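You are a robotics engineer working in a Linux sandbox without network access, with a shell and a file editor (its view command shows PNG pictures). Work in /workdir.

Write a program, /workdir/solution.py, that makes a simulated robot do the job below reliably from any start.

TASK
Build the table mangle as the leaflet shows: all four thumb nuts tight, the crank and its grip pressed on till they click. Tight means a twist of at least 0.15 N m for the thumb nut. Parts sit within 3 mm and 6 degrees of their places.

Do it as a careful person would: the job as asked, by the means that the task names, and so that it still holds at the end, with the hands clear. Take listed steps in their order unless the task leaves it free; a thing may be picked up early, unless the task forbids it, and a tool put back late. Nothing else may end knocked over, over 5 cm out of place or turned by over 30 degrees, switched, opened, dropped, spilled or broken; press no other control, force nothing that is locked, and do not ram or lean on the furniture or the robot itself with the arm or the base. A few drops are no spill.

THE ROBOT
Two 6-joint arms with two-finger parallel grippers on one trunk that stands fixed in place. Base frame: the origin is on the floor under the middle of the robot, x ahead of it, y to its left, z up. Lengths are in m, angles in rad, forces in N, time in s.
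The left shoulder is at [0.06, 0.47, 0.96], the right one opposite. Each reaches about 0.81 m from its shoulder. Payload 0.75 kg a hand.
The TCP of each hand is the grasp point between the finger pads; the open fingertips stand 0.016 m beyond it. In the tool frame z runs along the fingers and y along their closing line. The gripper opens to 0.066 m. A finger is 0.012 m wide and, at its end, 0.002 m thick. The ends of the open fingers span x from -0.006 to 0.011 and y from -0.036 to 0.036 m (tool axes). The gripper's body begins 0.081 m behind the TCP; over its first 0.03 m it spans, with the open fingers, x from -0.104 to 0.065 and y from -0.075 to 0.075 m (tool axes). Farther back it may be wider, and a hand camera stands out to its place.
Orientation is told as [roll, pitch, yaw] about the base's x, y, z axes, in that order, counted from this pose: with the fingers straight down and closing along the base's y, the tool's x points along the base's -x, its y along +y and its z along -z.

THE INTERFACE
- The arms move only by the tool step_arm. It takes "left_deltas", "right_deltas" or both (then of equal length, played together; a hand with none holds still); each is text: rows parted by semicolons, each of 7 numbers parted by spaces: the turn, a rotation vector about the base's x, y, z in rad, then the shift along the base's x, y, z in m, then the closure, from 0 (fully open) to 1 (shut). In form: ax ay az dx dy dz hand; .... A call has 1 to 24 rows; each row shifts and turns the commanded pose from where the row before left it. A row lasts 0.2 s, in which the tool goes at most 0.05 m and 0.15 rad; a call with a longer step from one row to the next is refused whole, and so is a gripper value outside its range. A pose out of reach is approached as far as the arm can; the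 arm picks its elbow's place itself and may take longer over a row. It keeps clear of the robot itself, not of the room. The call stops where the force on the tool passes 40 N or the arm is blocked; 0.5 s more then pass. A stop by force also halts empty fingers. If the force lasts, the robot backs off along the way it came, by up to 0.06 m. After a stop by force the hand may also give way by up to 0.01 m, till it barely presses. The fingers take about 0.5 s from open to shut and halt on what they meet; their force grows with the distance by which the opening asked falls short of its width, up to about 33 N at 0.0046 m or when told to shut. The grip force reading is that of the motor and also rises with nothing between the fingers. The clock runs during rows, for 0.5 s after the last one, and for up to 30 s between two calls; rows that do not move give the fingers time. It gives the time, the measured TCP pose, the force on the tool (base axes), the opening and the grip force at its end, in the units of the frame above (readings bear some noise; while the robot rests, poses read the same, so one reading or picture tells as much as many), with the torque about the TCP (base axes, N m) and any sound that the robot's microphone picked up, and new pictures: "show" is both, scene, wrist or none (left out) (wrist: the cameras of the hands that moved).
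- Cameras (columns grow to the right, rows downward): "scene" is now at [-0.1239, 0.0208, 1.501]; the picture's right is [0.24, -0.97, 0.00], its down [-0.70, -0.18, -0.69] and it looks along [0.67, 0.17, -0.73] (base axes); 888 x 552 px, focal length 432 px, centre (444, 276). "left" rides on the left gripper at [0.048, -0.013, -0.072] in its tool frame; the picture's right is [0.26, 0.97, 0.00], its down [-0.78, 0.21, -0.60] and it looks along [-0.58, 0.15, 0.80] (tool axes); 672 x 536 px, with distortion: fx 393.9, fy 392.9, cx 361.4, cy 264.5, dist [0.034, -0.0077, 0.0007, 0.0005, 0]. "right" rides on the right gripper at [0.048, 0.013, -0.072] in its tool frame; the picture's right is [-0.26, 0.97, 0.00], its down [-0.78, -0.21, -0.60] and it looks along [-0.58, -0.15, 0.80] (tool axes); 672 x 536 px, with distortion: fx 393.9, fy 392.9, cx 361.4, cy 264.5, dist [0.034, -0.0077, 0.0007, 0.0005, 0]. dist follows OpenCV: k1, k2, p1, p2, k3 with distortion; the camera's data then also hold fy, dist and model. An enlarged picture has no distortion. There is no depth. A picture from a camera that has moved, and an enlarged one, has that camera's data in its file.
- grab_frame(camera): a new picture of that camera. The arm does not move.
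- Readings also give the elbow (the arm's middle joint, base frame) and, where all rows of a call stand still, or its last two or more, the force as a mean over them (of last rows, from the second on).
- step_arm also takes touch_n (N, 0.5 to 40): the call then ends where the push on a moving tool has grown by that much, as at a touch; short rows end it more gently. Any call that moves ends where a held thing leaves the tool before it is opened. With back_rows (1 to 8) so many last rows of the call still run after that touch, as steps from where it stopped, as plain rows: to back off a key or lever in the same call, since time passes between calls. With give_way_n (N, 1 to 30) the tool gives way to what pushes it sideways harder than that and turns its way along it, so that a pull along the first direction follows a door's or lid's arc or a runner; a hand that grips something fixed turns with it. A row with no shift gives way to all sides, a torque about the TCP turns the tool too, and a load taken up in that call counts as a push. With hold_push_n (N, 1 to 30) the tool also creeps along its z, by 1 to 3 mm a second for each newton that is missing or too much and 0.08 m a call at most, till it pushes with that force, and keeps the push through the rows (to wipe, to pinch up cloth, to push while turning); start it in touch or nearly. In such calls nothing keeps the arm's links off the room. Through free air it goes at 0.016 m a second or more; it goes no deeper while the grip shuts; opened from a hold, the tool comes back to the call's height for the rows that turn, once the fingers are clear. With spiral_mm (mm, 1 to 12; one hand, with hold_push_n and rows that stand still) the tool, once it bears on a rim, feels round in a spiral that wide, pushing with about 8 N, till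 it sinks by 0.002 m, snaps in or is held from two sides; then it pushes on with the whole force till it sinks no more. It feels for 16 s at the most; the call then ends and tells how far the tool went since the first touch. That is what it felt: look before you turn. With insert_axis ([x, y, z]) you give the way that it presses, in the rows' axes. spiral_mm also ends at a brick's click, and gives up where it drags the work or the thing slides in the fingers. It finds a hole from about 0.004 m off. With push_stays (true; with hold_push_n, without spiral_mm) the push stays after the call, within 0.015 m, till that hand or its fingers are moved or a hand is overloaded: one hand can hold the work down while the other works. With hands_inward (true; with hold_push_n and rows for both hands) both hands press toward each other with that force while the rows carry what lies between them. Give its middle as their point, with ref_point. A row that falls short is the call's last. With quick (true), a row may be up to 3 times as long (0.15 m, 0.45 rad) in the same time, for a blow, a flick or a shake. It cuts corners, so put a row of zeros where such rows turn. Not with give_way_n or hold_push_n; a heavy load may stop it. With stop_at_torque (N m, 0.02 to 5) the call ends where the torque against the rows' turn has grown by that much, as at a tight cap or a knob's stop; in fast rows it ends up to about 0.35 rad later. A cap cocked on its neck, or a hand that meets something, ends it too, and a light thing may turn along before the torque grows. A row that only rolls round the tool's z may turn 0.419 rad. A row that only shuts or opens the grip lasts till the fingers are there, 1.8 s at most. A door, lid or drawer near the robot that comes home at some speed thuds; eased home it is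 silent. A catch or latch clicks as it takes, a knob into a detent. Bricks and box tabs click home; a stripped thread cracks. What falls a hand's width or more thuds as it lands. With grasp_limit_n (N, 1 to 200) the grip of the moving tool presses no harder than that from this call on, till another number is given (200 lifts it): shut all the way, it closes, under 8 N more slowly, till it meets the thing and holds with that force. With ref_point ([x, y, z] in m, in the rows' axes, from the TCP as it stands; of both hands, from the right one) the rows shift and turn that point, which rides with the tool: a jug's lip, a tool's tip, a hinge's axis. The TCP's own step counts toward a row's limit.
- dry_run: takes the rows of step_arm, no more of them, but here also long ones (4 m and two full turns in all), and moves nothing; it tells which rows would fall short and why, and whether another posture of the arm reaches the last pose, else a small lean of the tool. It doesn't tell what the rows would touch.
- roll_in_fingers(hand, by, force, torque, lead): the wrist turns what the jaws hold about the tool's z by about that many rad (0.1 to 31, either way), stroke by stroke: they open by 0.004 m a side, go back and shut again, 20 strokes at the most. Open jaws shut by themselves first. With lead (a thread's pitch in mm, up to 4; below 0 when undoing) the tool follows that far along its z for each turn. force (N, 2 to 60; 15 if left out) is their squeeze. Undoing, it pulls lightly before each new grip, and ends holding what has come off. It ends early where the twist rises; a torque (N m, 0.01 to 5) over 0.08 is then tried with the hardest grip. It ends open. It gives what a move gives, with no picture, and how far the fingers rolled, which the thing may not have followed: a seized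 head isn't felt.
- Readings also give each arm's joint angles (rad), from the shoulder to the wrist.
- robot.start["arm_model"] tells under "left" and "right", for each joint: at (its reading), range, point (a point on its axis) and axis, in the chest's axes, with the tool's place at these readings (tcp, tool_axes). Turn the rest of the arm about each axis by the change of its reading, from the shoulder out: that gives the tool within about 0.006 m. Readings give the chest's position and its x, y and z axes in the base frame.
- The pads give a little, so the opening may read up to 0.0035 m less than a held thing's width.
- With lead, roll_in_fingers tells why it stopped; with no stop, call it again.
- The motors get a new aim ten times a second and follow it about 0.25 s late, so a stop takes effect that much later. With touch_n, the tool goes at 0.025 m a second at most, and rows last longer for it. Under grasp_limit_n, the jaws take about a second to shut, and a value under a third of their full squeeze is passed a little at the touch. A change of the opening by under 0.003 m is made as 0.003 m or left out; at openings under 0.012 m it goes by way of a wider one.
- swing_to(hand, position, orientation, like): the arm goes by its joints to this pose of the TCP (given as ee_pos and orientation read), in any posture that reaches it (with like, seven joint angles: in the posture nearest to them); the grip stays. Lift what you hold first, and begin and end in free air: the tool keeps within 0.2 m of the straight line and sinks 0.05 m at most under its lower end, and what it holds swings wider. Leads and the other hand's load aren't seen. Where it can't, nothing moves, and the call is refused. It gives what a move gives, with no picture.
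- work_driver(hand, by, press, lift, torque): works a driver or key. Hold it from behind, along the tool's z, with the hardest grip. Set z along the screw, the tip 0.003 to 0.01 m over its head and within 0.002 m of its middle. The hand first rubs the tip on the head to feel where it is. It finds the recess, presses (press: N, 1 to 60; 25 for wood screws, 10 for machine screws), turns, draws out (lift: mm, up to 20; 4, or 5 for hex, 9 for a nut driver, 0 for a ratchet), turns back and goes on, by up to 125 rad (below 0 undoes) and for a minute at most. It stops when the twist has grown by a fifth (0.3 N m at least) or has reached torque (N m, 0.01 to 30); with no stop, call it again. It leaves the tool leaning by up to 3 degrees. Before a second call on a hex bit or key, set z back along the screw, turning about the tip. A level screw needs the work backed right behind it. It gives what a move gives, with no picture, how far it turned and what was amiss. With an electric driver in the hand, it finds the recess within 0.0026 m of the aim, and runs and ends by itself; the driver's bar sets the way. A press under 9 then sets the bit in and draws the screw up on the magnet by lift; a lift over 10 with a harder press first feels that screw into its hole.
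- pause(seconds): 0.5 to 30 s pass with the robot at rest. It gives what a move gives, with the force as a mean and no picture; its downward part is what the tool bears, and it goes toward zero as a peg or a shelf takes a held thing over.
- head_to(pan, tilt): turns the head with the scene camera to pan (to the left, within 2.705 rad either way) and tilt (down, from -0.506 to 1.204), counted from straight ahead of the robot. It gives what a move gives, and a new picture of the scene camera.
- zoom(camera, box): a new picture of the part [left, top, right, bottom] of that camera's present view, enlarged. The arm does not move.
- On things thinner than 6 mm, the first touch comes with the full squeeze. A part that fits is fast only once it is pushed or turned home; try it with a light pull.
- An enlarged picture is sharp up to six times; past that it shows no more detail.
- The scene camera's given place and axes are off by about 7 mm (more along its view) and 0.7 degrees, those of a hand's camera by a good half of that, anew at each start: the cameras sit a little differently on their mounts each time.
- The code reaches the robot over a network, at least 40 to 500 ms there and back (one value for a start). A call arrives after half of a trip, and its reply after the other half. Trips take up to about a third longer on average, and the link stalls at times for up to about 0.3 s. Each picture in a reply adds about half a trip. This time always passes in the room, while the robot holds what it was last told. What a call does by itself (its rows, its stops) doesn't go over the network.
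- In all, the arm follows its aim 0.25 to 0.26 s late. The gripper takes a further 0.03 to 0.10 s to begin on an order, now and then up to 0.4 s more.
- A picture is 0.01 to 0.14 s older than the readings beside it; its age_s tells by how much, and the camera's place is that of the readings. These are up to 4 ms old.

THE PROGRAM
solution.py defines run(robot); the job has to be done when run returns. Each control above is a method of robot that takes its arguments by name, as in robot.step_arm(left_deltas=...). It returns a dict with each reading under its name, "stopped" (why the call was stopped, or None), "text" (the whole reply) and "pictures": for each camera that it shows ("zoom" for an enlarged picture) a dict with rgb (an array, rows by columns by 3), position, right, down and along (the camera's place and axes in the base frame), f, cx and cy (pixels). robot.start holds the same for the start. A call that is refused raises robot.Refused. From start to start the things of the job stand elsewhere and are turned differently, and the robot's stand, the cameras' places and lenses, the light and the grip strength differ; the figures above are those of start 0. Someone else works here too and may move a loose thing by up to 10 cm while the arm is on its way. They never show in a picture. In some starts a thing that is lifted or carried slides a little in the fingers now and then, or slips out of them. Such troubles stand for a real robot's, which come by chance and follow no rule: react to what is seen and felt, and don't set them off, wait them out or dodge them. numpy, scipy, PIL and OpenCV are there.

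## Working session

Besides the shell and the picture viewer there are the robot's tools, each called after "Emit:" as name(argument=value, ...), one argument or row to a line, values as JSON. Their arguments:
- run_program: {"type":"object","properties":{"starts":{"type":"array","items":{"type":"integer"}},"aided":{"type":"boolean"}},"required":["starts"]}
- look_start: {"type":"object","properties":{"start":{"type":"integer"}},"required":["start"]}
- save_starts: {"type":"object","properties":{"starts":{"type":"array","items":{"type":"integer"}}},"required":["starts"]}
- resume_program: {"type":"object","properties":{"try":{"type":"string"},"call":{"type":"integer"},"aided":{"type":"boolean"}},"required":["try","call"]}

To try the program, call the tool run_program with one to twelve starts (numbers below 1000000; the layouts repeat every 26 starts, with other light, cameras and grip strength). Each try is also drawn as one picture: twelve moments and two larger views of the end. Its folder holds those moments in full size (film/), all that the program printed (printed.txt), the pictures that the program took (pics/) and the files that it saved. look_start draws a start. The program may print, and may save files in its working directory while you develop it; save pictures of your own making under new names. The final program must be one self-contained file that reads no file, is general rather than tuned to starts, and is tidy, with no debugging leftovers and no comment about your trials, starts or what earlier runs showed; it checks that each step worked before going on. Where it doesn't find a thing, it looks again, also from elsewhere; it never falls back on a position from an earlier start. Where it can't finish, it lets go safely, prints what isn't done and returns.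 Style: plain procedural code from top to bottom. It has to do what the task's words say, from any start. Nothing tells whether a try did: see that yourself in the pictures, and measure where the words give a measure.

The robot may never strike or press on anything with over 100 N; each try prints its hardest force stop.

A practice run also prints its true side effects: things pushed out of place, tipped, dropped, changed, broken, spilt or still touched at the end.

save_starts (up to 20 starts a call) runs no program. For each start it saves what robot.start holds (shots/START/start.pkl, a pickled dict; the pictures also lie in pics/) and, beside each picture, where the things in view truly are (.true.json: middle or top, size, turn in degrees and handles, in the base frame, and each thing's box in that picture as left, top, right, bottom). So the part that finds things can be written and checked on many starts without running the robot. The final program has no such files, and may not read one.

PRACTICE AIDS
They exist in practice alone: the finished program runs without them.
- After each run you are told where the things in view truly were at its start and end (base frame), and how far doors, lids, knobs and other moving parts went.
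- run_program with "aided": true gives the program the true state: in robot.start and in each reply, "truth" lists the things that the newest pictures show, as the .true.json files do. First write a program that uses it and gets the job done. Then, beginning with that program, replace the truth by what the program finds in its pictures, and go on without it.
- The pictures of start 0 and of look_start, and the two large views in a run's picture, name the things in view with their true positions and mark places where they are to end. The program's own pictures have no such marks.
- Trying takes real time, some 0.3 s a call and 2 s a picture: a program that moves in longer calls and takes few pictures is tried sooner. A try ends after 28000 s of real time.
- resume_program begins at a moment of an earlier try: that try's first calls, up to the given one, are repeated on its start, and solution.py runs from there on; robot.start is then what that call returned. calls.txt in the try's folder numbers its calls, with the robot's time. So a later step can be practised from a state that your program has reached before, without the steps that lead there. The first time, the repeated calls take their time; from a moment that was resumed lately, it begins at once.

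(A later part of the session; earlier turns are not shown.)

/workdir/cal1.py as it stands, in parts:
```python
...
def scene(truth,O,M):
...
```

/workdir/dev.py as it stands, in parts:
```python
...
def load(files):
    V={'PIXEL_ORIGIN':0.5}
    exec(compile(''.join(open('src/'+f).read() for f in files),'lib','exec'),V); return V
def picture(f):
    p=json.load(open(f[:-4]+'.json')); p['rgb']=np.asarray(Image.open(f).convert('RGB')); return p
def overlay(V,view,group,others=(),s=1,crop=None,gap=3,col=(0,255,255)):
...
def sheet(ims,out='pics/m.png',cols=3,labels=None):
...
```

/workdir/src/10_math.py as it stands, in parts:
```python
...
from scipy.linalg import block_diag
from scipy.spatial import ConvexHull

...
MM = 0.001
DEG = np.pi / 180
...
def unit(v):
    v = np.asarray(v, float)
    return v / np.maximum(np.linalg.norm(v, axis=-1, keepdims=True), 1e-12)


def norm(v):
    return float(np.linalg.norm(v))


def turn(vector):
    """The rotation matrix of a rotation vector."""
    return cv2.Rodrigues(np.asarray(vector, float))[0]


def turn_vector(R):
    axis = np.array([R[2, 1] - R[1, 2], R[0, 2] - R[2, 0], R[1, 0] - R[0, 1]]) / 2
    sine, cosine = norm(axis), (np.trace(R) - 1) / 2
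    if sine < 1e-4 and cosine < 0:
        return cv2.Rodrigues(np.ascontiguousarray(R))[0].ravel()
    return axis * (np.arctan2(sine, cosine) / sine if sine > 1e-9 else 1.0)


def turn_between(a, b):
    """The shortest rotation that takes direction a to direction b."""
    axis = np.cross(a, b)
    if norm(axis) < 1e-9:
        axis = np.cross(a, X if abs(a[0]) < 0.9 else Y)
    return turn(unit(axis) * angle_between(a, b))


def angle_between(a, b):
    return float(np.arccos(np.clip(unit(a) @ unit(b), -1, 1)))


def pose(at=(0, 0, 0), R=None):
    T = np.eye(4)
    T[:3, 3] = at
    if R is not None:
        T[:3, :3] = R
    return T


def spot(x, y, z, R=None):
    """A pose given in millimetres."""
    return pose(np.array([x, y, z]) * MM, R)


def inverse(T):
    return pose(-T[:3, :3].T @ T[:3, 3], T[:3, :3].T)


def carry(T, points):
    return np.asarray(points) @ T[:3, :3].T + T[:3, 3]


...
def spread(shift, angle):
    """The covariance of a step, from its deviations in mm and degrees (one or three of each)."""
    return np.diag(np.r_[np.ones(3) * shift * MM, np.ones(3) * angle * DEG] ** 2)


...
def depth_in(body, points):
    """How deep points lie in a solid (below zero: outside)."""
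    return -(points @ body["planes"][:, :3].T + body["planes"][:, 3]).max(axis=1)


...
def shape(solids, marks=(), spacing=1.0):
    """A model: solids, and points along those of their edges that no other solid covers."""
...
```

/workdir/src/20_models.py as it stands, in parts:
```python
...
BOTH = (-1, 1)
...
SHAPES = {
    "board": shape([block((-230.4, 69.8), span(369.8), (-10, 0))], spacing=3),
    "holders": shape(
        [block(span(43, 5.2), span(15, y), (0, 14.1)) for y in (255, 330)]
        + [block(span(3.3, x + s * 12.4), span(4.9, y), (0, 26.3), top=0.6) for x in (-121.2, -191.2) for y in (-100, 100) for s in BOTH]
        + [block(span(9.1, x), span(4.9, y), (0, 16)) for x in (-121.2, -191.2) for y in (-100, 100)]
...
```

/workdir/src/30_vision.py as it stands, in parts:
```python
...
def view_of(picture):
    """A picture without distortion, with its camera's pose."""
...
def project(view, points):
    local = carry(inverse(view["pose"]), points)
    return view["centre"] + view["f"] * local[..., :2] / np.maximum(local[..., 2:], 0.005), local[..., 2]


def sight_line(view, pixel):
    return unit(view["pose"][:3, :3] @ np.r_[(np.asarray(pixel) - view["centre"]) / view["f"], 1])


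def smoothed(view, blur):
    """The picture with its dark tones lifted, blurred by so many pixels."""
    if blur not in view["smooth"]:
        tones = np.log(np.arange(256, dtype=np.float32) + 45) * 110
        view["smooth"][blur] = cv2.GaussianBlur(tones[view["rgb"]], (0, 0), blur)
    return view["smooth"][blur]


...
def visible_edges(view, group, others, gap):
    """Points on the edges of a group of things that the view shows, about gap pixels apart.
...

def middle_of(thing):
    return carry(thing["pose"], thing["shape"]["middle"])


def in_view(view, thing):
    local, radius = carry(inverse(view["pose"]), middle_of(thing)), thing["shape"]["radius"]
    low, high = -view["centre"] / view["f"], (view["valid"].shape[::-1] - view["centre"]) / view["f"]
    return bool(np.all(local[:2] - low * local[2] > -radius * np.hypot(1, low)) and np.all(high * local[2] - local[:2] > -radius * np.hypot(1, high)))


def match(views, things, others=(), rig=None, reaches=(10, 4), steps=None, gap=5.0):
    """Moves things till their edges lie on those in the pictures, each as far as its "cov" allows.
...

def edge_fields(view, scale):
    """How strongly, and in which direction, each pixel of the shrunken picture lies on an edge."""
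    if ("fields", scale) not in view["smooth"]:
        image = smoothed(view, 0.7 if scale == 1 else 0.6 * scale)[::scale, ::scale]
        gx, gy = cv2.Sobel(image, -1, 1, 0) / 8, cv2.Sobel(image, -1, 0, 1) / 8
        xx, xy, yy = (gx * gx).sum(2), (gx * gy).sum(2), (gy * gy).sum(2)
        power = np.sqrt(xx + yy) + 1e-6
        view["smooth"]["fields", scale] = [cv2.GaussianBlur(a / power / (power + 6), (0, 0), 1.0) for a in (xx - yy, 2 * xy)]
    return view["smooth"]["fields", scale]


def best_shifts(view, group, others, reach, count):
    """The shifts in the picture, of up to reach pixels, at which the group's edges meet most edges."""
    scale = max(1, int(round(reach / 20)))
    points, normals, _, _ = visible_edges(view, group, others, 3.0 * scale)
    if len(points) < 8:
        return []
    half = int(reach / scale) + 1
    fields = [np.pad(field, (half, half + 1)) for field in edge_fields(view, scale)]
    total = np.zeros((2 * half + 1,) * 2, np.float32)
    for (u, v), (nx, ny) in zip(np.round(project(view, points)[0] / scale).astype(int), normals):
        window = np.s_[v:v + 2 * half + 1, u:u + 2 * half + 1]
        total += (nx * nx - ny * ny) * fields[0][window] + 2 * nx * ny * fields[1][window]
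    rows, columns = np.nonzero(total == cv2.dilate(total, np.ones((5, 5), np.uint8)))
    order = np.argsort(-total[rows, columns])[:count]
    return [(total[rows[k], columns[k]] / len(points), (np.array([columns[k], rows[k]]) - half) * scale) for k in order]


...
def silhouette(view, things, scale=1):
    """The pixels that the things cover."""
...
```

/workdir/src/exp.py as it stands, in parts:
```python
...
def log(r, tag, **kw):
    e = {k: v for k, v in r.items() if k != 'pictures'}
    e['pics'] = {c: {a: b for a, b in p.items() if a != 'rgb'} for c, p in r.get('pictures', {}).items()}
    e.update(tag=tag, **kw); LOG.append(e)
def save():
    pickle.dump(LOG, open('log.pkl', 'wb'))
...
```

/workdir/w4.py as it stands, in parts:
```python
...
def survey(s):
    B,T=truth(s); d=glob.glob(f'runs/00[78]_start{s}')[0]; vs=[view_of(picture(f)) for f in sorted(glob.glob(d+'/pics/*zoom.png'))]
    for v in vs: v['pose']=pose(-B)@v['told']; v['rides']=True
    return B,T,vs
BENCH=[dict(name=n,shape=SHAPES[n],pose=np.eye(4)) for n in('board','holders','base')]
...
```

```bash
cd /workdir; cat > w5.py <<'E'
from w4 import *
REG=pickle.load(open('reg.pkl','rb')); rng=np.random.default_rng(0); S={}
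for s in REG:
    if s==10: continue
    B,T,vs=survey(s); med=[]
    for v,P in zip(vs,REG[s]):
        v['pose']=P; lg=np.log(cv2.GaussianBlur(v['rgb'],(0,0),1).astype('f4')+8)
        allm=cv2.dilate(silhouette(v,T+BENCH[1:]),np.ones((7,7),'u1')); wood=(cv2.erode(silhouette(v,BENCH[:1]),np.ones((15,15),'u1'))>0)&(allm==0)&(v['valid']>0)&(lg[...,0]-lg[...,2]>.3)
        m=np.median(lg[wood],0); med.append([m.mean(),m[0]-m[1],m[1]-m[2]])
        def add(n,mask,k):
            p=lg[mask]
            if len(p): p=p[rng.integers(len(p),size=k)]-m; S.setdefault(n,[]).append(np.c_[p.mean(1),p[:,0]-p[:,1],p[:,1]-p[:,2]])
        add('wood',wood,60)
        for t in T:
            if t['tilt']==0 and t['name'] in('lower bearing','upper bearing','thumb nut','buffer','drip pan','top bar','drive roller','top roller'):
                o=silhouette(v,[x for x in T if x is not t]); add(t['name'],(cv2.erode(silhouette(v,[t]),np.ones((7,7),'u1'))>0)&(o==0)&(v['valid']>0),8)
    if s%3==0: print(s,np.array(med)[[0,1,2,3,5]].ravel())
col={'wood':'tan','lower bearing':'orange','upper bearing':'magenta','thumb nut':'black','buffer':'red','drip pan':'gray','top bar':'green','drive roller':'blue','top roller':'cyan'}
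im=Image.new('RGB',(1400,700),'white'); d=ImageDraw.Draw(im)
for k,(i,j) in enumerate(((1,2),(0,2))):
    f=lambda x,y:(k*700+((x+1)*280 if k==0 else (x+2.2)*230),400-y*260)
    for g in np.arange(-2,1.6,.25):
        d.line((*f(max(g,-1 if k==0 else -2.2),-1.1),*f(max(g,-1 if k==0 else -2.2),1.5)),fill='#ddd'); d.text(f(g,-1.1),'%.2f'%g,fill='black'); d.line((k*700,f(0,g)[1],k*700+700,f(0,g)[1]),fill='#ddd'); d.text((k*700,f(0,g)[1]),'%.2f'%g,fill='black')
    for n in col:
        for p in np.vstack(S[n]): x,y=f(p[i],p[j]); d.rectangle((x,y,x+1,y+1),fill=col[n])
im.save('pics/m.png')
E
python w5.py
```

```text
0 [4.68 0.29 0.5  4.72 0.29 0.51 4.77 0.28 0.52 4.8  0.3  0.52 4.74 0.27 0.5 ]
3 [4.94 0.22 0.44 4.91 0.23 0.44 4.91 0.23 0.44 4.76 0.26 0.48 4.9  0.24 0.43]
6 [5.02 0.19 0.44 5.   0.21 0.44 5.02 0.2  0.44 5.08 0.24 0.44 5.1  0.21 0.43]
9 [5.07 0.2  0.42 5.07 0.19 0.42 5.11 0.18 0.42 4.96 0.22 0.43 5.19 0.19 0.41]
12 [4.94 0.14 0.37 4.95 0.14 0.37 4.97 0.15 0.38 4.98 0.2  0.38 4.99 0.23 0.41]
15 [5.27 0.22 0.43 5.24 0.24 0.44 5.25 0.25 0.45 4.91 0.26 0.45 4.87 0.25 0.42]
18 [4.83 0.23 0.44 4.85 0.23 0.45 4.89 0.22 0.45 4.69 0.29 0.5  4.75 0.32 0.49]
21 [5.21 0.13 0.33 5.17 0.15 0.35 5.17 0.16 0.37 5.15 0.14 0.35 5.03 0.14 0.34]Traceback (most recent call last):
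  File "/workdir/w5.py", line 25, in <module>
    for p in np.vstack(S[n]): x,y=f(p[i],p[j]); d.rectangle((x,y,x+1,y+1),fill=col[n])
                       ~^^^
KeyError: 'drive roller'
```

```bash
cd /workdir; sed -i "s/    for n in col:/    for n in S:/; s/    if s%3==0: print.*//" w5.py; python w5.py
```

```text
(no output)
```

View /workdir/pics/m.png

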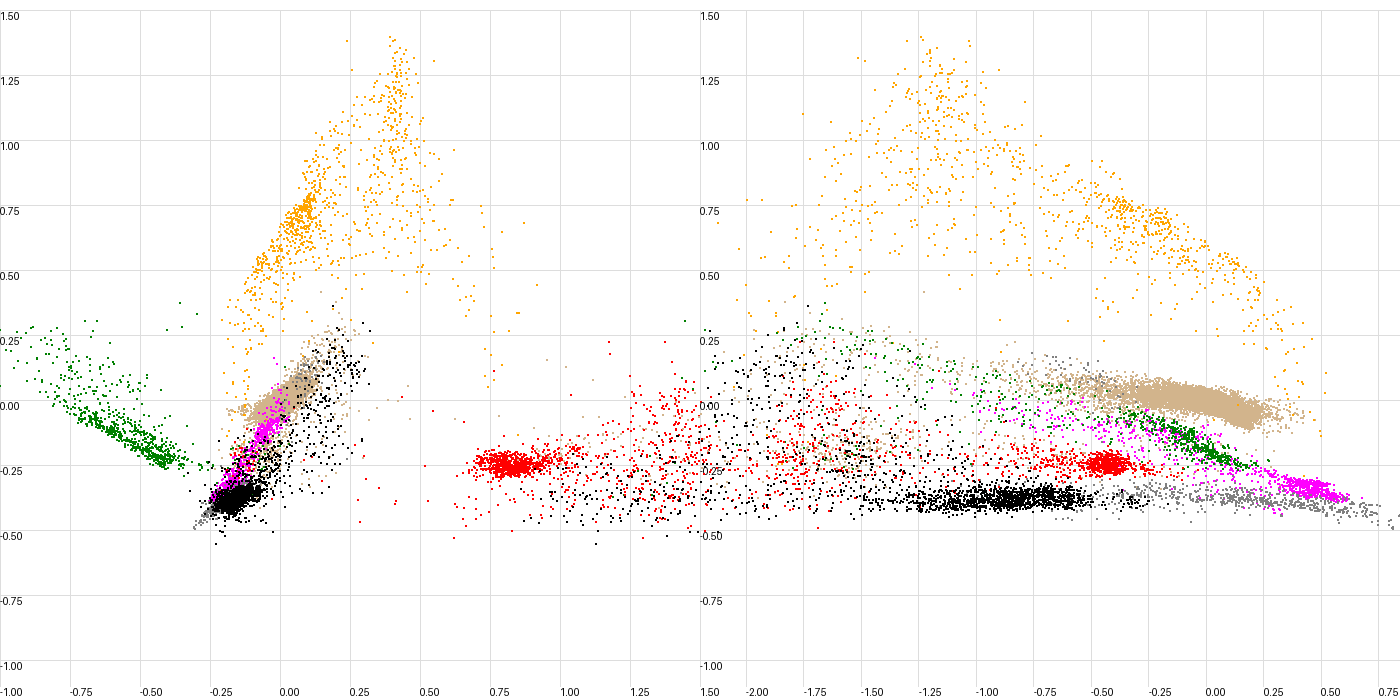

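```bash
cd /workdir; cat >> src/10_math.py <<'E'


def middle_of(thing):
    return carry(thing["pose"], thing["shape"]["middle"])


def gap_between(a, b, limit):
    """About how far two things are apart (below zero: how deep they overlap), limit at the most."""
    for p, q in ((a, b), (b, a)):
        middle = carry(inverse(q["pose"]), middle_of(p))
        if norm(middle - np.clip(middle, q["shape"]["low"], q["shape"]["high"])) > p["shape"]["radius"] + limit:
            return limit
    for p, q in ((a, b), (b, a)):
        points = carry(inverse(q["pose"]) @ p["pose"], p["shape"]["wire"])
        points = points[np.all((points > q["shape"]["low"] - limit) & (points < q["shape"]["high"] + limit), axis=1)]
        for body in q["shape"]["solids"] if len(points) else ():
            limit = min(limit, -depth_in(body, points).max())
    return limit


def gap_to(thing, others, limit):
    for other in others:
        limit = gap_between(thing, other, max(limit, 0.0)) if limit > 0 else limit
    return limit
E
python - <<'E'
s=open('src/30_vision.py').read()
s=s.replace('''def middle_of(thing):
    return carry(thing["pose"], thing["shape"]["middle"])


''','')
s=s.replace('''def edge_fields(view, scale):
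    """How strongly, and in which direction, each pixel of the shrunken picture lies on an edge."""
    if ("fields", scale) not in view["smooth"]:
        image = smoothed(view, 0.7 if scale == 1 else 0.6 * scale)[::scale, ::scale]
        gx, gy = cv2.Sobel(image, -1, 1, 0) / 8, cv2.Sobel(image, -1, 0, 1) / 8
        xx, xy, yy = (gx * gx).sum(2), (gx * gy).sum(2), (gy * gy).sum(2)
        power = np.sqrt(xx + yy) + 1e-6
        view["smooth"]["fields", scale] = [cv2.GaussianBlur(a / power / (power + 6), (0, 0), 1.0) for a in (xx - yy, 2 * xy)]
    return view["smooth"]["fields", scale]
''','''def edge_fields(image, blur=1.0):
    """How strongly each pixel lies on an edge, as the cosine and sine of twice the edge's angle."""
    gx, gy = cv2.Sobel(image, -1, 1, 0) / 8, cv2.Sobel(image, -1, 0, 1) / 8
    xx, xy, yy = (gx * gx).sum(2), (gx * gy).sum(2), (gy * gy).sum(2)
    power = np.sqrt(xx + yy) + 1e-6
    return [cv2.GaussianBlur(a / power / (power + 6), (0, 0), blur) for a in (xx - yy, 2 * xy)]
''').replace('''    fields = [np.pad(field, (half, half + 1)) for field in edge_fields(view, scale)]
''','''    if ("fields", scale) not in view["smooth"]:
        view["smooth"]["fields", scale] = edge_fields(smoothed(view, 0.7 if scale == 1 else 0.6 * scale)[::scale, ::scale])
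    fields = [np.pad(field, (half, half + 1)) for field in view["smooth"]["fields", scale]]
''')
open('src/30_vision.py','w').write(s)
s=open('src/10_math.py').read().replace("from scipy.spatial import ConvexHull","from scipy.sparse import csr_matrix\nfrom scipy.spatial import ConvexHull")
open('src/10_math.py','w').write(s)
E
cat > src/25_parts.py <<'E'


# ---------------------------------------------------------------- what is known of each kind of part

def spins(axis, count):
    return [turn(axis * 2 * np.pi * k / count) for k in range(count)]


def around(axis, centres, width, depth, cost=0.0):
    """Pinches across a cylinder, from all sides."""
    return [(centre, R @ X, width, depth, cost) for centre in centres for R in spins(axis, 24)[:12]]


# count; colour; the turns that leave it looking the same; the directions that point down when it
# lies stably; where its holder keeps it; and its pinches: middle (mm), closing line, width (mm), how
# far the fingertips pass that middle (mm), cost.
KINDS = {
    "drip pan": dict(
        count=1, colour="steel", same=spins(Z, 2), downs=[-Z], homes=[],
        pinches=[((s * 48.3, y, 10), X, 1.4, 2, abs(y) / 60) for s in BOTH for y in (-55, -28, 0, 28, 55)]
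        + [((x, s * 77.3, 10), Y, 1.4, 2, 0.7 + abs(x) / 60) for s in BOTH for x in (-25, 0, 25)]),
    "frame": dict(
        count=2, colour="green", same=spins(Z, 2), downs=[-Z, Y], homes=[spot(5.2, y, 0) for y in (255, 330)],
        pinches=[((s * 21, 0, z), Y, 16, 2, cost) for s in BOTH for z, cost in ((118, 0), (95, 0.2))]),
    "lower bearing": dict(
        count=2, colour="brass", same=spins(Z, 2), downs=[-Z, Z, Y, X], homes=[],
        pinches=[((0, 0, 8.5), Y, 27.2, 1, 0), ((0, 0, 9.5), X, 16.1, 1, 1), ((0, 0, 5), Y, 27.2, 1, 0.5)]),
    "upper bearing": dict(
        count=2, colour="cream", same=spins(Z, 2), downs=[-Z, Y, X], homes=[],
        pinches=[((0, 0, 14), Y, 27.2, 1, 0), ((0, 0, 16), X, 16.1, 1, 1)]),
    "drive roller": dict(
        count=1, colour="blue", same=spins(Y, 24), axis=Y, downs=[-Z], homes=[spot(-191.2, 0, 24)],
        pinches=[pinch for y in (-28, -14, 0, 14, 28) for pinch in around(Y, [(0, y, 0)], 40, 5, abs(y) / 25)]),
    "top roller": dict(
        count=1, colour="cream", same=spins(Y, 24), axis=Y, downs=[-Z], homes=[spot(-121.2, 0, 24)],
        pinches=[pinch for y in (-28, -14, 0, 14, 28) for pinch in around(Y, [(0, y, 0)], 40, 5, abs(y) / 25)]),
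    "buffer": dict(
        count=2, colour="red", same=spins(Z, 2) + [turn(np.pi * X), turn(np.pi * Y)], downs=[-Z, X, Y], homes=[],
        pinches=[((0, 0, 8.8), Y, 27.8, 1, 0), ((0, 0, 8.8), X, 15.8, 1, 0.3), ((0, 0, 8.8), Z, 17.6, 1, 0.3)]),
    "top bar": dict(
        count=1, colour="green", same=spins(Z, 2), downs=[-Z], homes=[],
        pinches=[((0, y, 14), X, 12, 1, abs(y) / 25) for y in (-30, -15, 0, 15, 30)]),
    "thumb nut": dict(
        count=4, colour="black", same=spins(Z, 24), axis=Z, downs=[-Z, Z, X], homes=[],
        pinches=around(Z, [(0, 0, 9)], 21.6, 1.5)),
    "crank": dict(
        count=1, colour="steel", same=[np.eye(3)], downs=[unit([1, 0, -0.076]), unit([-1, 0, -0.076]), Y],
        homes=[spot(35.3, -347, 0, np.column_stack([-Y, -Z, X]))],
        pinches=around(Y, [(0, -11, 0)], 22, 2.5) + around(Y, [(0, -7, 0)], 22, 2.5, 0.4)
        + [((0, -18, -22), X, 13.2, 1, 1.5), ((0, -18, -24), Y, 7.3, 2, 1.5), ((0, -11, 3), Y, 22, 2, 1.5)]),
    "grip": dict(
        count=1, colour="red", same=spins(Y, 24), axis=Y, downs=[-Z, Y], homes=[],
        pinches=around(Y, [(0, -22, 0)], 22, 2.5) + around(Y, [(0, -29, 0)], 22, 2.5, 0.4)),
}


def thing_at(name, T, **more):
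    return dict(name=name, shape=SHAPES[name], pose=T, **more)


def centred(name, R, middle):
    """The pose of a part that is turned by R and has its middle at the given point."""
    return pose(middle - R @ SHAPES[name]["middle"], R)


def lying_turns(name, count):
    """The orientations in which a part lies stably, count to a full turn about the vertical."""
    kind = KINDS[name]
    return [yaw @ turn_between(down, -Z) for down in kind["downs"]
            for yaw in spins(Z, count)[:1 if abs(kind.get("axis", 0 * Z) @ down) > 0.9 else count]]


def turn_apart(name, A, B):
    """The angle between two orientations of a part, its symmetry aside."""
    kind = KINDS[name]
    if "axis" in kind:
        return angle_between(A @ kind["axis"], B @ kind["axis"])
    return min(norm(turn_vector(A.T @ B @ same)) for same in kind["same"])
E
cat > src/40_find.py <<'E'


# ---------------------------------------------------------------- finding loose parts

RESTING = spread((1.5, 1.5, 0.25), (0.4, 0.4, 4))
LEANING = spread(2.5, 6)
TEMPLATES = {}


def ramp(values, low, high):
    return np.clip((values - low) / (high - low), 0, 1)


def colour_masks(view, things):
    """How well each pixel has each of the parts' colours, judged against the wood of the board."""
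    tones = np.log(cv2.GaussianBlur(view["rgb"], (0, 0), 1.0).astype(np.float32) + 8)
    warm = (tones[..., 0] - tones[..., 2] > 0.3) & (view["valid"] > 0)
    bare = warm & (silhouette(view, things[:1]) > silhouette(view, [t for t in things[1:] if t["name"] != "table"]))
    tones = tones - (np.median(tones[bare], axis=0) if bare.sum() > 2000 else [5.25, 5.05, 4.6])
    light, red, yellow = tones.mean(2), tones[..., 0] - tones[..., 1], tones[..., 1] - tones[..., 2]
    grey = ramp(yellow, -0.08, -0.22) * ramp(red - 0.4 * yellow, -0.2, -0.1) * ramp(red, 0.45, 0.3) * ramp(yellow, -0.75, -0.6)
    return {"brass": ramp(yellow + 0.12 * light, 0.14, 0.34), "red": ramp(red, 0.35, 0.6) * ramp(yellow, 0.4, 0.2),
            "green": ramp(red, -0.28, -0.4) * ramp(yellow, -0.42, -0.3), "blue": ramp(yellow, -0.6, -0.8), "steel": grey,
            "cream": grey * ramp(light, -0.7, -0.3),
            "black": np.maximum(grey * ramp(light, -0.2, -0.6), ramp(light, -1.1, -1.6) * ramp(yellow, 0.45, 0.25) * ramp(np.abs(red), 0.5, 0.3))}


def sphere(count):
    k = np.arange(count) + 0.5
    z, a = 1 - 2 * k / count, k * np.pi * (3 - np.sqrt(5))
    return np.c_[np.sqrt(1 - z * z) * np.cos(a), np.sqrt(1 - z * z) * np.sin(a), z]


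SIGHTS = sphere(200)


def template(name, sight):
    """80 edge points of a part as seen along one of the SIGHTS: place, normal, whether on the outline."""
    if (name, sight) not in TEMPLATES:
        model, R = SHAPES[name], turn_between(Z, SIGHTS[sight])
        view = {"pose": pose(model["middle"] - SIGHTS[sight] * model["radius"] * 15, R), "f": 1500.0,
                "centre": np.array([120.0, 120.0]), "valid": np.ones((240, 240), np.uint8)}
        points, normals, outline, _ = visible_edges(view, [thing_at(name, np.eye(4))], [], 4.0)
        inside = cv2.erode(silhouette(view, [thing_at(name, np.eye(4))]), np.ones((5, 5), np.uint8))
        column, row = np.round(project(view, points)[0] + 2 * normals).astype(int).T
        rows = np.c_[points - model["middle"], normals @ R[:, :2].T, outline & (inside[row, column] == 0)]
        TEMPLATES[name, sight] = rows[np.linspace(0, len(rows) - 1, 80).astype(int)]
    return TEMPLATES[name, sight]


def on_level(view, pixel, height):
    eye, line = view["pose"][:3, 3], sight_line(view, pixel)
    return eye + line * (height - eye[2]) / min(line[2], -0.05)


def likely_turns(view, name, mask, free, centre, turns, count):
    """Of the given orientations, the few that best explain the picture near centre, with their pixels."""
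    half, slack, (pixel, depth) = 27, 14, project(view, centre)
    scale = 24 * depth / (view["f"] * SHAPES[name]["radius"])
    size = 2 * (half + slack) + 1
    warp = np.c_[scale * np.eye(2), half + slack - scale * pixel]
    image = smoothed(view, max(0.7, round(0.5 / scale, 1)))
    image, mask, free = (cv2.warpAffine(a, warp, (size, size), borderMode=cv2.BORDER_REPLICATE) for a in (image, mask, free))
    mask = cv2.GaussianBlur(mask, (0, 0), 1.3)
    fields = np.stack(edge_fields(image, 0.8) + [-0.2 * cv2.Sobel(mask, -1, 1, 0), -0.2 * cv2.Sobel(mask, -1, 0, 1)]) * free
    windows = np.lib.stride_tricks.sliding_window_view(fields, (2 * slack + 1,) * 2, axis=(1, 2)).reshape(-1, (2 * slack + 1) ** 2)
    turns = np.array(turns)
    rows = np.array([template(name, sight) for sight in np.argmax(unit(centre - view["pose"][:3, 3]) @ turns @ SIGHTS.T, axis=1)])
    points = centre + rows[..., :3] @ turns.transpose(0, 2, 1)
    pixels = project(view, points)[0]
    nx, ny = np.moveaxis(unit(project(view, points + 1e-4 * rows[..., 3:6] @ turns.transpose(0, 2, 1))[0] - pixels), 2, 0)
    column, row = np.moveaxis(np.clip(np.round((pixels - pixel) * scale).astype(int) + half, 0, 2 * half), 2, 0)
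    outline = rows[..., 6] / np.maximum(rows[..., 6].mean(1, keepdims=True), 0.2)
    weights = np.stack([nx * nx - ny * ny, 2 * nx * ny, nx * outline, ny * outline], axis=2).astype(np.float32)
    cells = (row * (2 * half + 1) + column)[..., None] + np.arange(4) * (2 * half + 1) ** 2
    values = csr_matrix((weights.ravel(), cells.ravel(), np.arange(len(turns) + 1) * 320), (len(turns), len(windows))) @ windows / 80
    best, found = values.max(1), []
    for k in np.argsort(-best)[:40 * count]:
        if len(found) < count and best[k] > 0.8 * best.max() and all(turn_apart(name, turns[k], R) > 25 * DEG for R, _ in found):
            shift = np.array(divmod(values[k].argmax(), 2 * slack + 1))[::-1] - slack
            found.append((turns[k], pixel + shift / scale))
    return found


def come_to_rest(view, thing, supports):
    """Slides a thing along the line of sight till it lies on something."""
    line, corners = unit(middle_of(thing) - view["pose"][:3, 3]), carry(thing["pose"], thing["shape"]["corners"])
    line = line / -min(line[2], -0.2)
    lowest = pose(line * (corners[:, 2].min() + 10 * MM)) @ thing["pose"]
    low, high = 0.0, 0.0
    while high < 40 * MM and gap_to(dict(thing, pose=pose(-line * high) @ lowest), supports, MM) < -0.7 * MM:
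        low, high = high, high + 2.5 * MM
    for _ in range(4 if high else 0):
        half = (low + high) / 2
        low, high = (half, high) if gap_to(dict(thing, pose=pose(-line * half) @ lowest), supports, MM) < -0.7 * MM else (low, half)
    T = pose(-line * (high + 0.6 * MM * (high > 0))) @ lowest
    return dict(thing, pose=T)


def rating(view, thing, score, mask, free):
    """How well a fitted thing explains the picture: by its edges and by its colour."""
    inside = silhouette(view, [thing])
    reach = 1 + 2 * int(0.12 * np.sqrt(inside.sum()) + 1)
    shown, near = inside * free, (cv2.dilate(inside, np.ones((reach, reach), np.uint8)) - inside) * free
    agreement = (mask * shown).sum() / (shown.sum() + (mask * near).sum() + 1)
    return float(score * np.sqrt(agreement) * min(1.0, shown.sum() / (0.7 * inside.sum() + 1)) ** 0.5)


def fitted(view, thing, things, mask, free):
    fit = match([view], [thing], things, None, (max(5, int(thing["shape"]["radius"] * 0.15 * view["f"] / project(view, middle_of(thing))[1])), 6, 4), gap=3.0)
    thing = fit["things"][0]
    return dict(thing, rating=rating(view, thing, fit["score"], mask, free) - 0.03 * thing["leaning"])


def identify(view, name, pixel, things, mask, free):
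    """The pose of a part of this kind that best explains the picture around a pixel."""
    kind, found = KINDS[name], []
    centre = on_level(view, pixel, min(SHAPES[name]["high"] - SHAPES[name]["low"]) / 2)
    for R, at in likely_turns(view, name, mask, free, centre, lying_turns(name, 48), 4):
        thing = thing_at(name, centred(name, R, on_level(view, at, centre[2])), cov=spread((3, 3, 0.25), (0.4, 0.4, 8)), leaning=False)
        found.append(fitted(view, come_to_rest(view, thing, things), things, mask, free))
    best = max(found, key=lambda thing: thing["rating"], default={"rating": 0})
    crowd = [t for t in things if t["name"] not in ("board", "table")]
    flat = found and gap_to(best, crowd, 2 * MM) >= 2 * MM and abs(carry(best["pose"], best["shape"]["corners"])[:, 2].min()) < MM
    if best["rating"] > 0.15 and (best["rating"] < 0.45 or not flat or depth_in(SHAPES["board"]["solids"][0], centre[None] * [1, 1, 0] - 5 * MM * Z) < 5 * MM - 1e-9
                                  or edge_distance(centre) < SHAPES[name]["radius"]):
        turns = ([turn_between(kind["axis"], axis) for axis in sphere(400)] if "axis" in kind else
                 [yaw @ turn_between(down, -Z) for down in sphere(150) for yaw in spins(Z, 24)])
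        for R, at in likely_turns(view, name, mask, free, centre, turns, 5):
            thing = thing_at(name, centred(name, R, on_level(view, at, centre[2])), cov=spread(2, 10), leaning=True)
            for _ in range(2):
                thing = fitted(view, come_to_rest(view, thing, things), things, mask, free)
            found.append(thing)
    return max(found, key=lambda thing: thing["rating"], default=None)


def edge_distance(point):
    """How far within the board's outline a point lies."""
    board = SHAPES["board"]
    return float(np.min(np.r_[point[:2] - board["low"][:2], board["high"][:2] - point[:2]]))


def blobs(view, name, mask, count):
    """The pixels around which the mask has about as much of its colour as such a part shows."""
    model, distance = SHAPES[name], project(view, on_level(view, np.array(mask.shape[::-1]) / 2, 0))[1]
    size = model["radius"] * view["f"] / distance
    step = max(1, int(size / 8))
    density = cv2.GaussianBlur(cv2.blur(mask, (step, step))[::step, ::step], (0, 0), 0.45 * size / step, borderType=cv2.BORDER_CONSTANT)
    sides = np.sort(model["high"] - model["low"])
    least = 0.1 * min(1.0, sides[0] * sides[2] / model["radius"] ** 2)
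    rows, columns = np.nonzero((density == cv2.dilate(density, np.ones((7, 7), np.uint8))) & (density > least))
    return [np.array([columns[k], rows[k]]) * float(step) for k in np.argsort(-density[rows, columns])[:count]]


def missing(things):
    return [name for name, kind in KINDS.items() for _ in range(kind["count"] - sum(t["name"] == name for t in things))]


def find_parts(views, things, screens):
    """Adds to things the parts that are missing from them and that the views show."""
    masks = [colour_masks(view, things + screens) for view in views]
    zone = thing_at("table", np.eye(4))
    zones = [silhouette(view, [zone, dict(zone, pose=spot(0, 0, 28))]) for view in views]
    for names in (("frame", "drive roller", "top roller", "top bar", "drip pan"),
                  ("buffer", "grip", "lower bearing", "upper bearing", "thumb nut", "crank")):
        found, names = [], [name for name in names if name in missing(things)]
        for view, colours, zone in zip(views, masks, zones):
            solid_things = [t for t in things + screens if t["name"] not in ("board", "table")]
            free = (view["valid"] > silhouette(view, [t for t in solid_things if t["name"] not in ("holders", "leaflet", "drip pan")])).astype(np.float32)
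            unexplained = zone * (1 - cv2.dilate(silhouette(view, solid_things), np.ones((5, 5), np.uint8))) * view["valid"]
            for name in names:
                mask, at_home = colours[KINDS[name]["colour"]].astype(np.float32), 0
                for home in KINDS[name]["homes"]:
                    thing = thing_at(name, home, cov=spread((1, 1, 0.25), (0.4, 0.4, 1.5)), leaning=False)
                    if in_view(view, thing) and view["valid"][tuple(np.clip(project(view, middle_of(thing))[0].astype(int), 0, np.array(mask.shape[::-1]) - 1))[::-1]]:
                        found.append(fitted(view, thing, [t for t in things if t["name"] != "holders"] + screens, mask, free))
                        found[-1]["rating"] *= 1.2
                        at_home += found[-1]["rating"] > 0.4
                if at_home < KINDS[name]["count"]:
                    found += [identify(view, name, pixel, things + screens, mask, free) for pixel in blobs(view, name, mask * unexplained, KINDS[name]["count"] + 3)]
        new = []
        for thing in sorted(filter(None, found), key=lambda thing: -thing["rating"]):
            if thing["rating"] > 0.25 and thing["name"] in missing(things) and gap_to(thing, [t for t in things if t["name"] in KINDS], MM) > -3 * MM \
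                    and all(norm(middle_of(thing) - middle_of(other)) > 15 * MM for other in new):
                new.append(dict(thing, cov=LEANING if thing["leaning"] else RESTING))
                things.append(new[-1])
E
cat > w6.py <<'E'
from dev import *
import time
from w4 import survey
V=load(['10_math.py','20_models.py','25_parts.py','30_vision.py','40_find.py']); globals().update({k:v for k,v in V.items() if k[0]!='_'})
REG=pickle.load(open('reg.pkl','rb')); ims=[]; lab=[]
for s in [int(a) for a in sys.argv[1:]] or REG:
    B,T,vs=survey(s)
    for v,P in zip(vs,REG[s]): v['pose']=P
    th=[thing_at(n,np.eye(4)) for n in('board','holders','base')]; sc=[thing_at(n,np.eye(4)) for n in('table','leaflet')]; t=time.time()
    find_parts(vs[:3],th,sc); bad=[]
    for x in T:
        c=[y for y in th if y['name']==x['name']]
        y=min(c,key=lambda y:norm(middle_of(y)-middle_of(x)),default=None)
        if y is None or norm(middle_of(y)-middle_of(x))>.015: bad.append('MISS '+x['name']+str((middle_of(x)*1000).round())); continue
        tl=angle_between(y['pose'][:3,2],Z)/DEG; 
        if x['name']=='buffer': tl=min(tl,180-tl)
        d=norm(middle_of(y)-middle_of(x))/MM; a=turn_apart(x['name'],x['pose'][:3,:3],y['pose'][:3,:3])/DEG
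        if x['name'] in('drive roller','top roller'): a=min(a,180-a)
        if d>(2.5 if x['name']!='drive roller' else 4) or (a>6 if x['tilt']==0 else abs(tl-x['tilt'])>8): bad.append('%s d%.1f a%.0f tilt %.0f/%d r%.2f'%(x['name'],d,a,tl,x['tilt'],y['rating']))
    low=min(th[3:],key=lambda y:y['rating'])
    print(s,'%.0fs'%(time.time()-t),missing(th),bad,'low',low['name'],'%.2f'%low['rating'],[(y['name'],round(y['rating'],2),y['leaning']) for y in th if y['name'] in('crank','grip')],flush=True)
    for y in th:
        if y['name'] in('crank','grip'): ims.append(overlay(V,vs[2],[y],s=200,crop='auto',gap=2.5)); lab.append(s)
sheet(ims,cols=8,labels=lab)
E
timeout 550 python w6.py 0 2 3 5 7 8 14 18 20 23
```

```text
0 23s [] ['drive roller d0.9 a90 tilt 0/90 r0.71', 'top roller d0.7 a90 tilt 0/90 r0.82', 'MISS top bar[-80. 180.  13.]'] low top bar 0.28 [('grip', 0.75, False), ('crank', 0.46, True)]
2 17s [] ['drive roller d0.8 a90 tilt 0/90 r0.56', 'top roller d0.7 a90 tilt 0/90 r0.83', 'crank d0.3 a90 tilt 90/0 r0.59', 'MISS upper bearing[ 91. 351.  10.]'] low upper bearing 0.31 [('grip', 0.68, False), ('crank', 0.59, False)]
3 41s [] ['drive roller d1.0 a90 tilt 0/90 r0.76', 'top roller d0.9 a90 tilt 0/90 r0.87'] low crank 0.45 [('grip', 0.77, False), ('crank', 0.45, False)]
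5 26s [] ['lower bearing d6.4 a68 tilt 43/25 r0.38', 'drive roller d1.3 a90 tilt 0/90 r0.68', 'top roller d0.8 a90 tilt 0/90 r0.91'] low lower bearing 0.38 [('grip', 0.73, False), ('crank', 0.45, True)]
7 31s [] ['drive roller d0.8 a90 tilt 0/90 r0.70', 'top roller d0.8 a90 tilt 0/90 r0.85', 'MISS top bar[-80. 180.  13.]'] low top bar 0.37 [('grip', 0.69, False), ('crank', 0.61, False)]
8 35s ['upper bearing'] ['drive roller d0.8 a90 tilt 0/90 r0.76', 'top roller d0.8 a90 tilt 0/90 r0.83', 'MISS upper bearing[ 85. 293.  10.]'] low crank 0.46 [('grip', 0.73, False), ('crank', 0.46, False)]
14 30s [] ['lower bearing d12.2 a95 tilt 90/23 r0.37', 'drive roller d1.4 a90 tilt 0/90 r0.82', 'top roller d0.8 a90 tilt 0/90 r0.89'] low crank 0.33 [('grip', 0.76, False), ('crank', 0.33, True)]
18 33s ['thumb nut'] ['drive roller d1.2 a90 tilt 0/90 r0.79', 'top roller d0.7 a90 tilt 0/90 r0.90', 'MISS thumb nut[-133. -258.    7.]', 'MISS thumb nut[-126. -300.    7.]'] low thumb nut 0.27 [('grip', 0.75, False), ('crank', 0.37, True)]
20 32s ['top bar'] ['drive roller d1.3 a90 tilt 0/90 r0.75', 'top roller d0.7 a90 tilt 0/90 r0.89', 'MISS top bar[-80. 180.  13.]'] low crank 0.46 [('grip', 0.67, False), ('crank', 0.46, False)]
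23 33s [] ['drive roller d0.8 a90 tilt 0/90 r0.62', 'top roller d0.7 a90 tilt 0/90 r0.86'] low crank 0.48 [('grip', 0.72, False), ('crank', 0.48, False)]
```

View /workdir/pics/m.png

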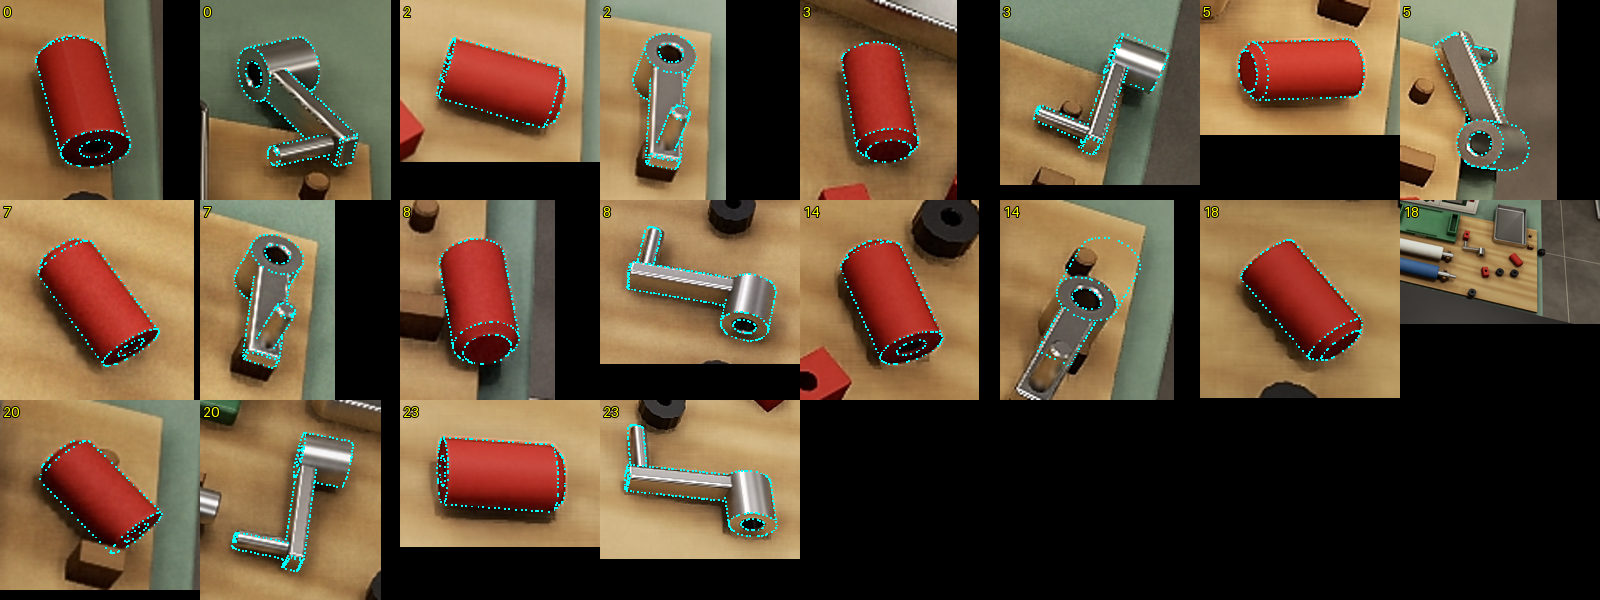

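```bash
cd /workdir; cat > w7.py <<'E'
from w4 import *
REG=pickle.load(open('reg.pkl','rb'))
# platform edge: darkness boundary in two views -> height and x
for s in (2,3,9,17,20):
    B,T,vs=survey(s); d=glob.glob(f'runs/00[78]_start{s}')[0]; v=view_of(picture(sorted(glob.glob(d+'/pics/*scene.png'))[1]))
    v['pose']=REG[s][0]@inverse(vs[0]['told'])@v['told']; v['pose']=pose(B)@v['pose']
    im=Image.fromarray((255*(v['rgb']/255.)**.6).astype('uint8')); dr=ImageDraw.Draw(im)
    for x,c in ((.16,'red'),(.18,'lime'),(.2,'cyan'),(.22,'yellow')):
        for y in np.arange(-.7,.71,.05): u=project(v,np.array([x,y,.833]))[0]; dr.ellipse((u[0]-1,u[1]-1,u[0]+1,u[1]+1),fill=c)
    for a in np.arange(0,6.28,.2):
      for sy in (1,-1): u=project(v,np.array([.06+.1*np.cos(a),sy*.47+.1*np.sin(a),.833]))[0]; dr.ellipse((u[0]-1,u[1]-1,u[0]+1,u[1]+1),fill='magenta')
    if s==20: im.crop((0,200,888,552)).save('pics/m2.png')
E
python w7.py
```

```text
(no output)
```

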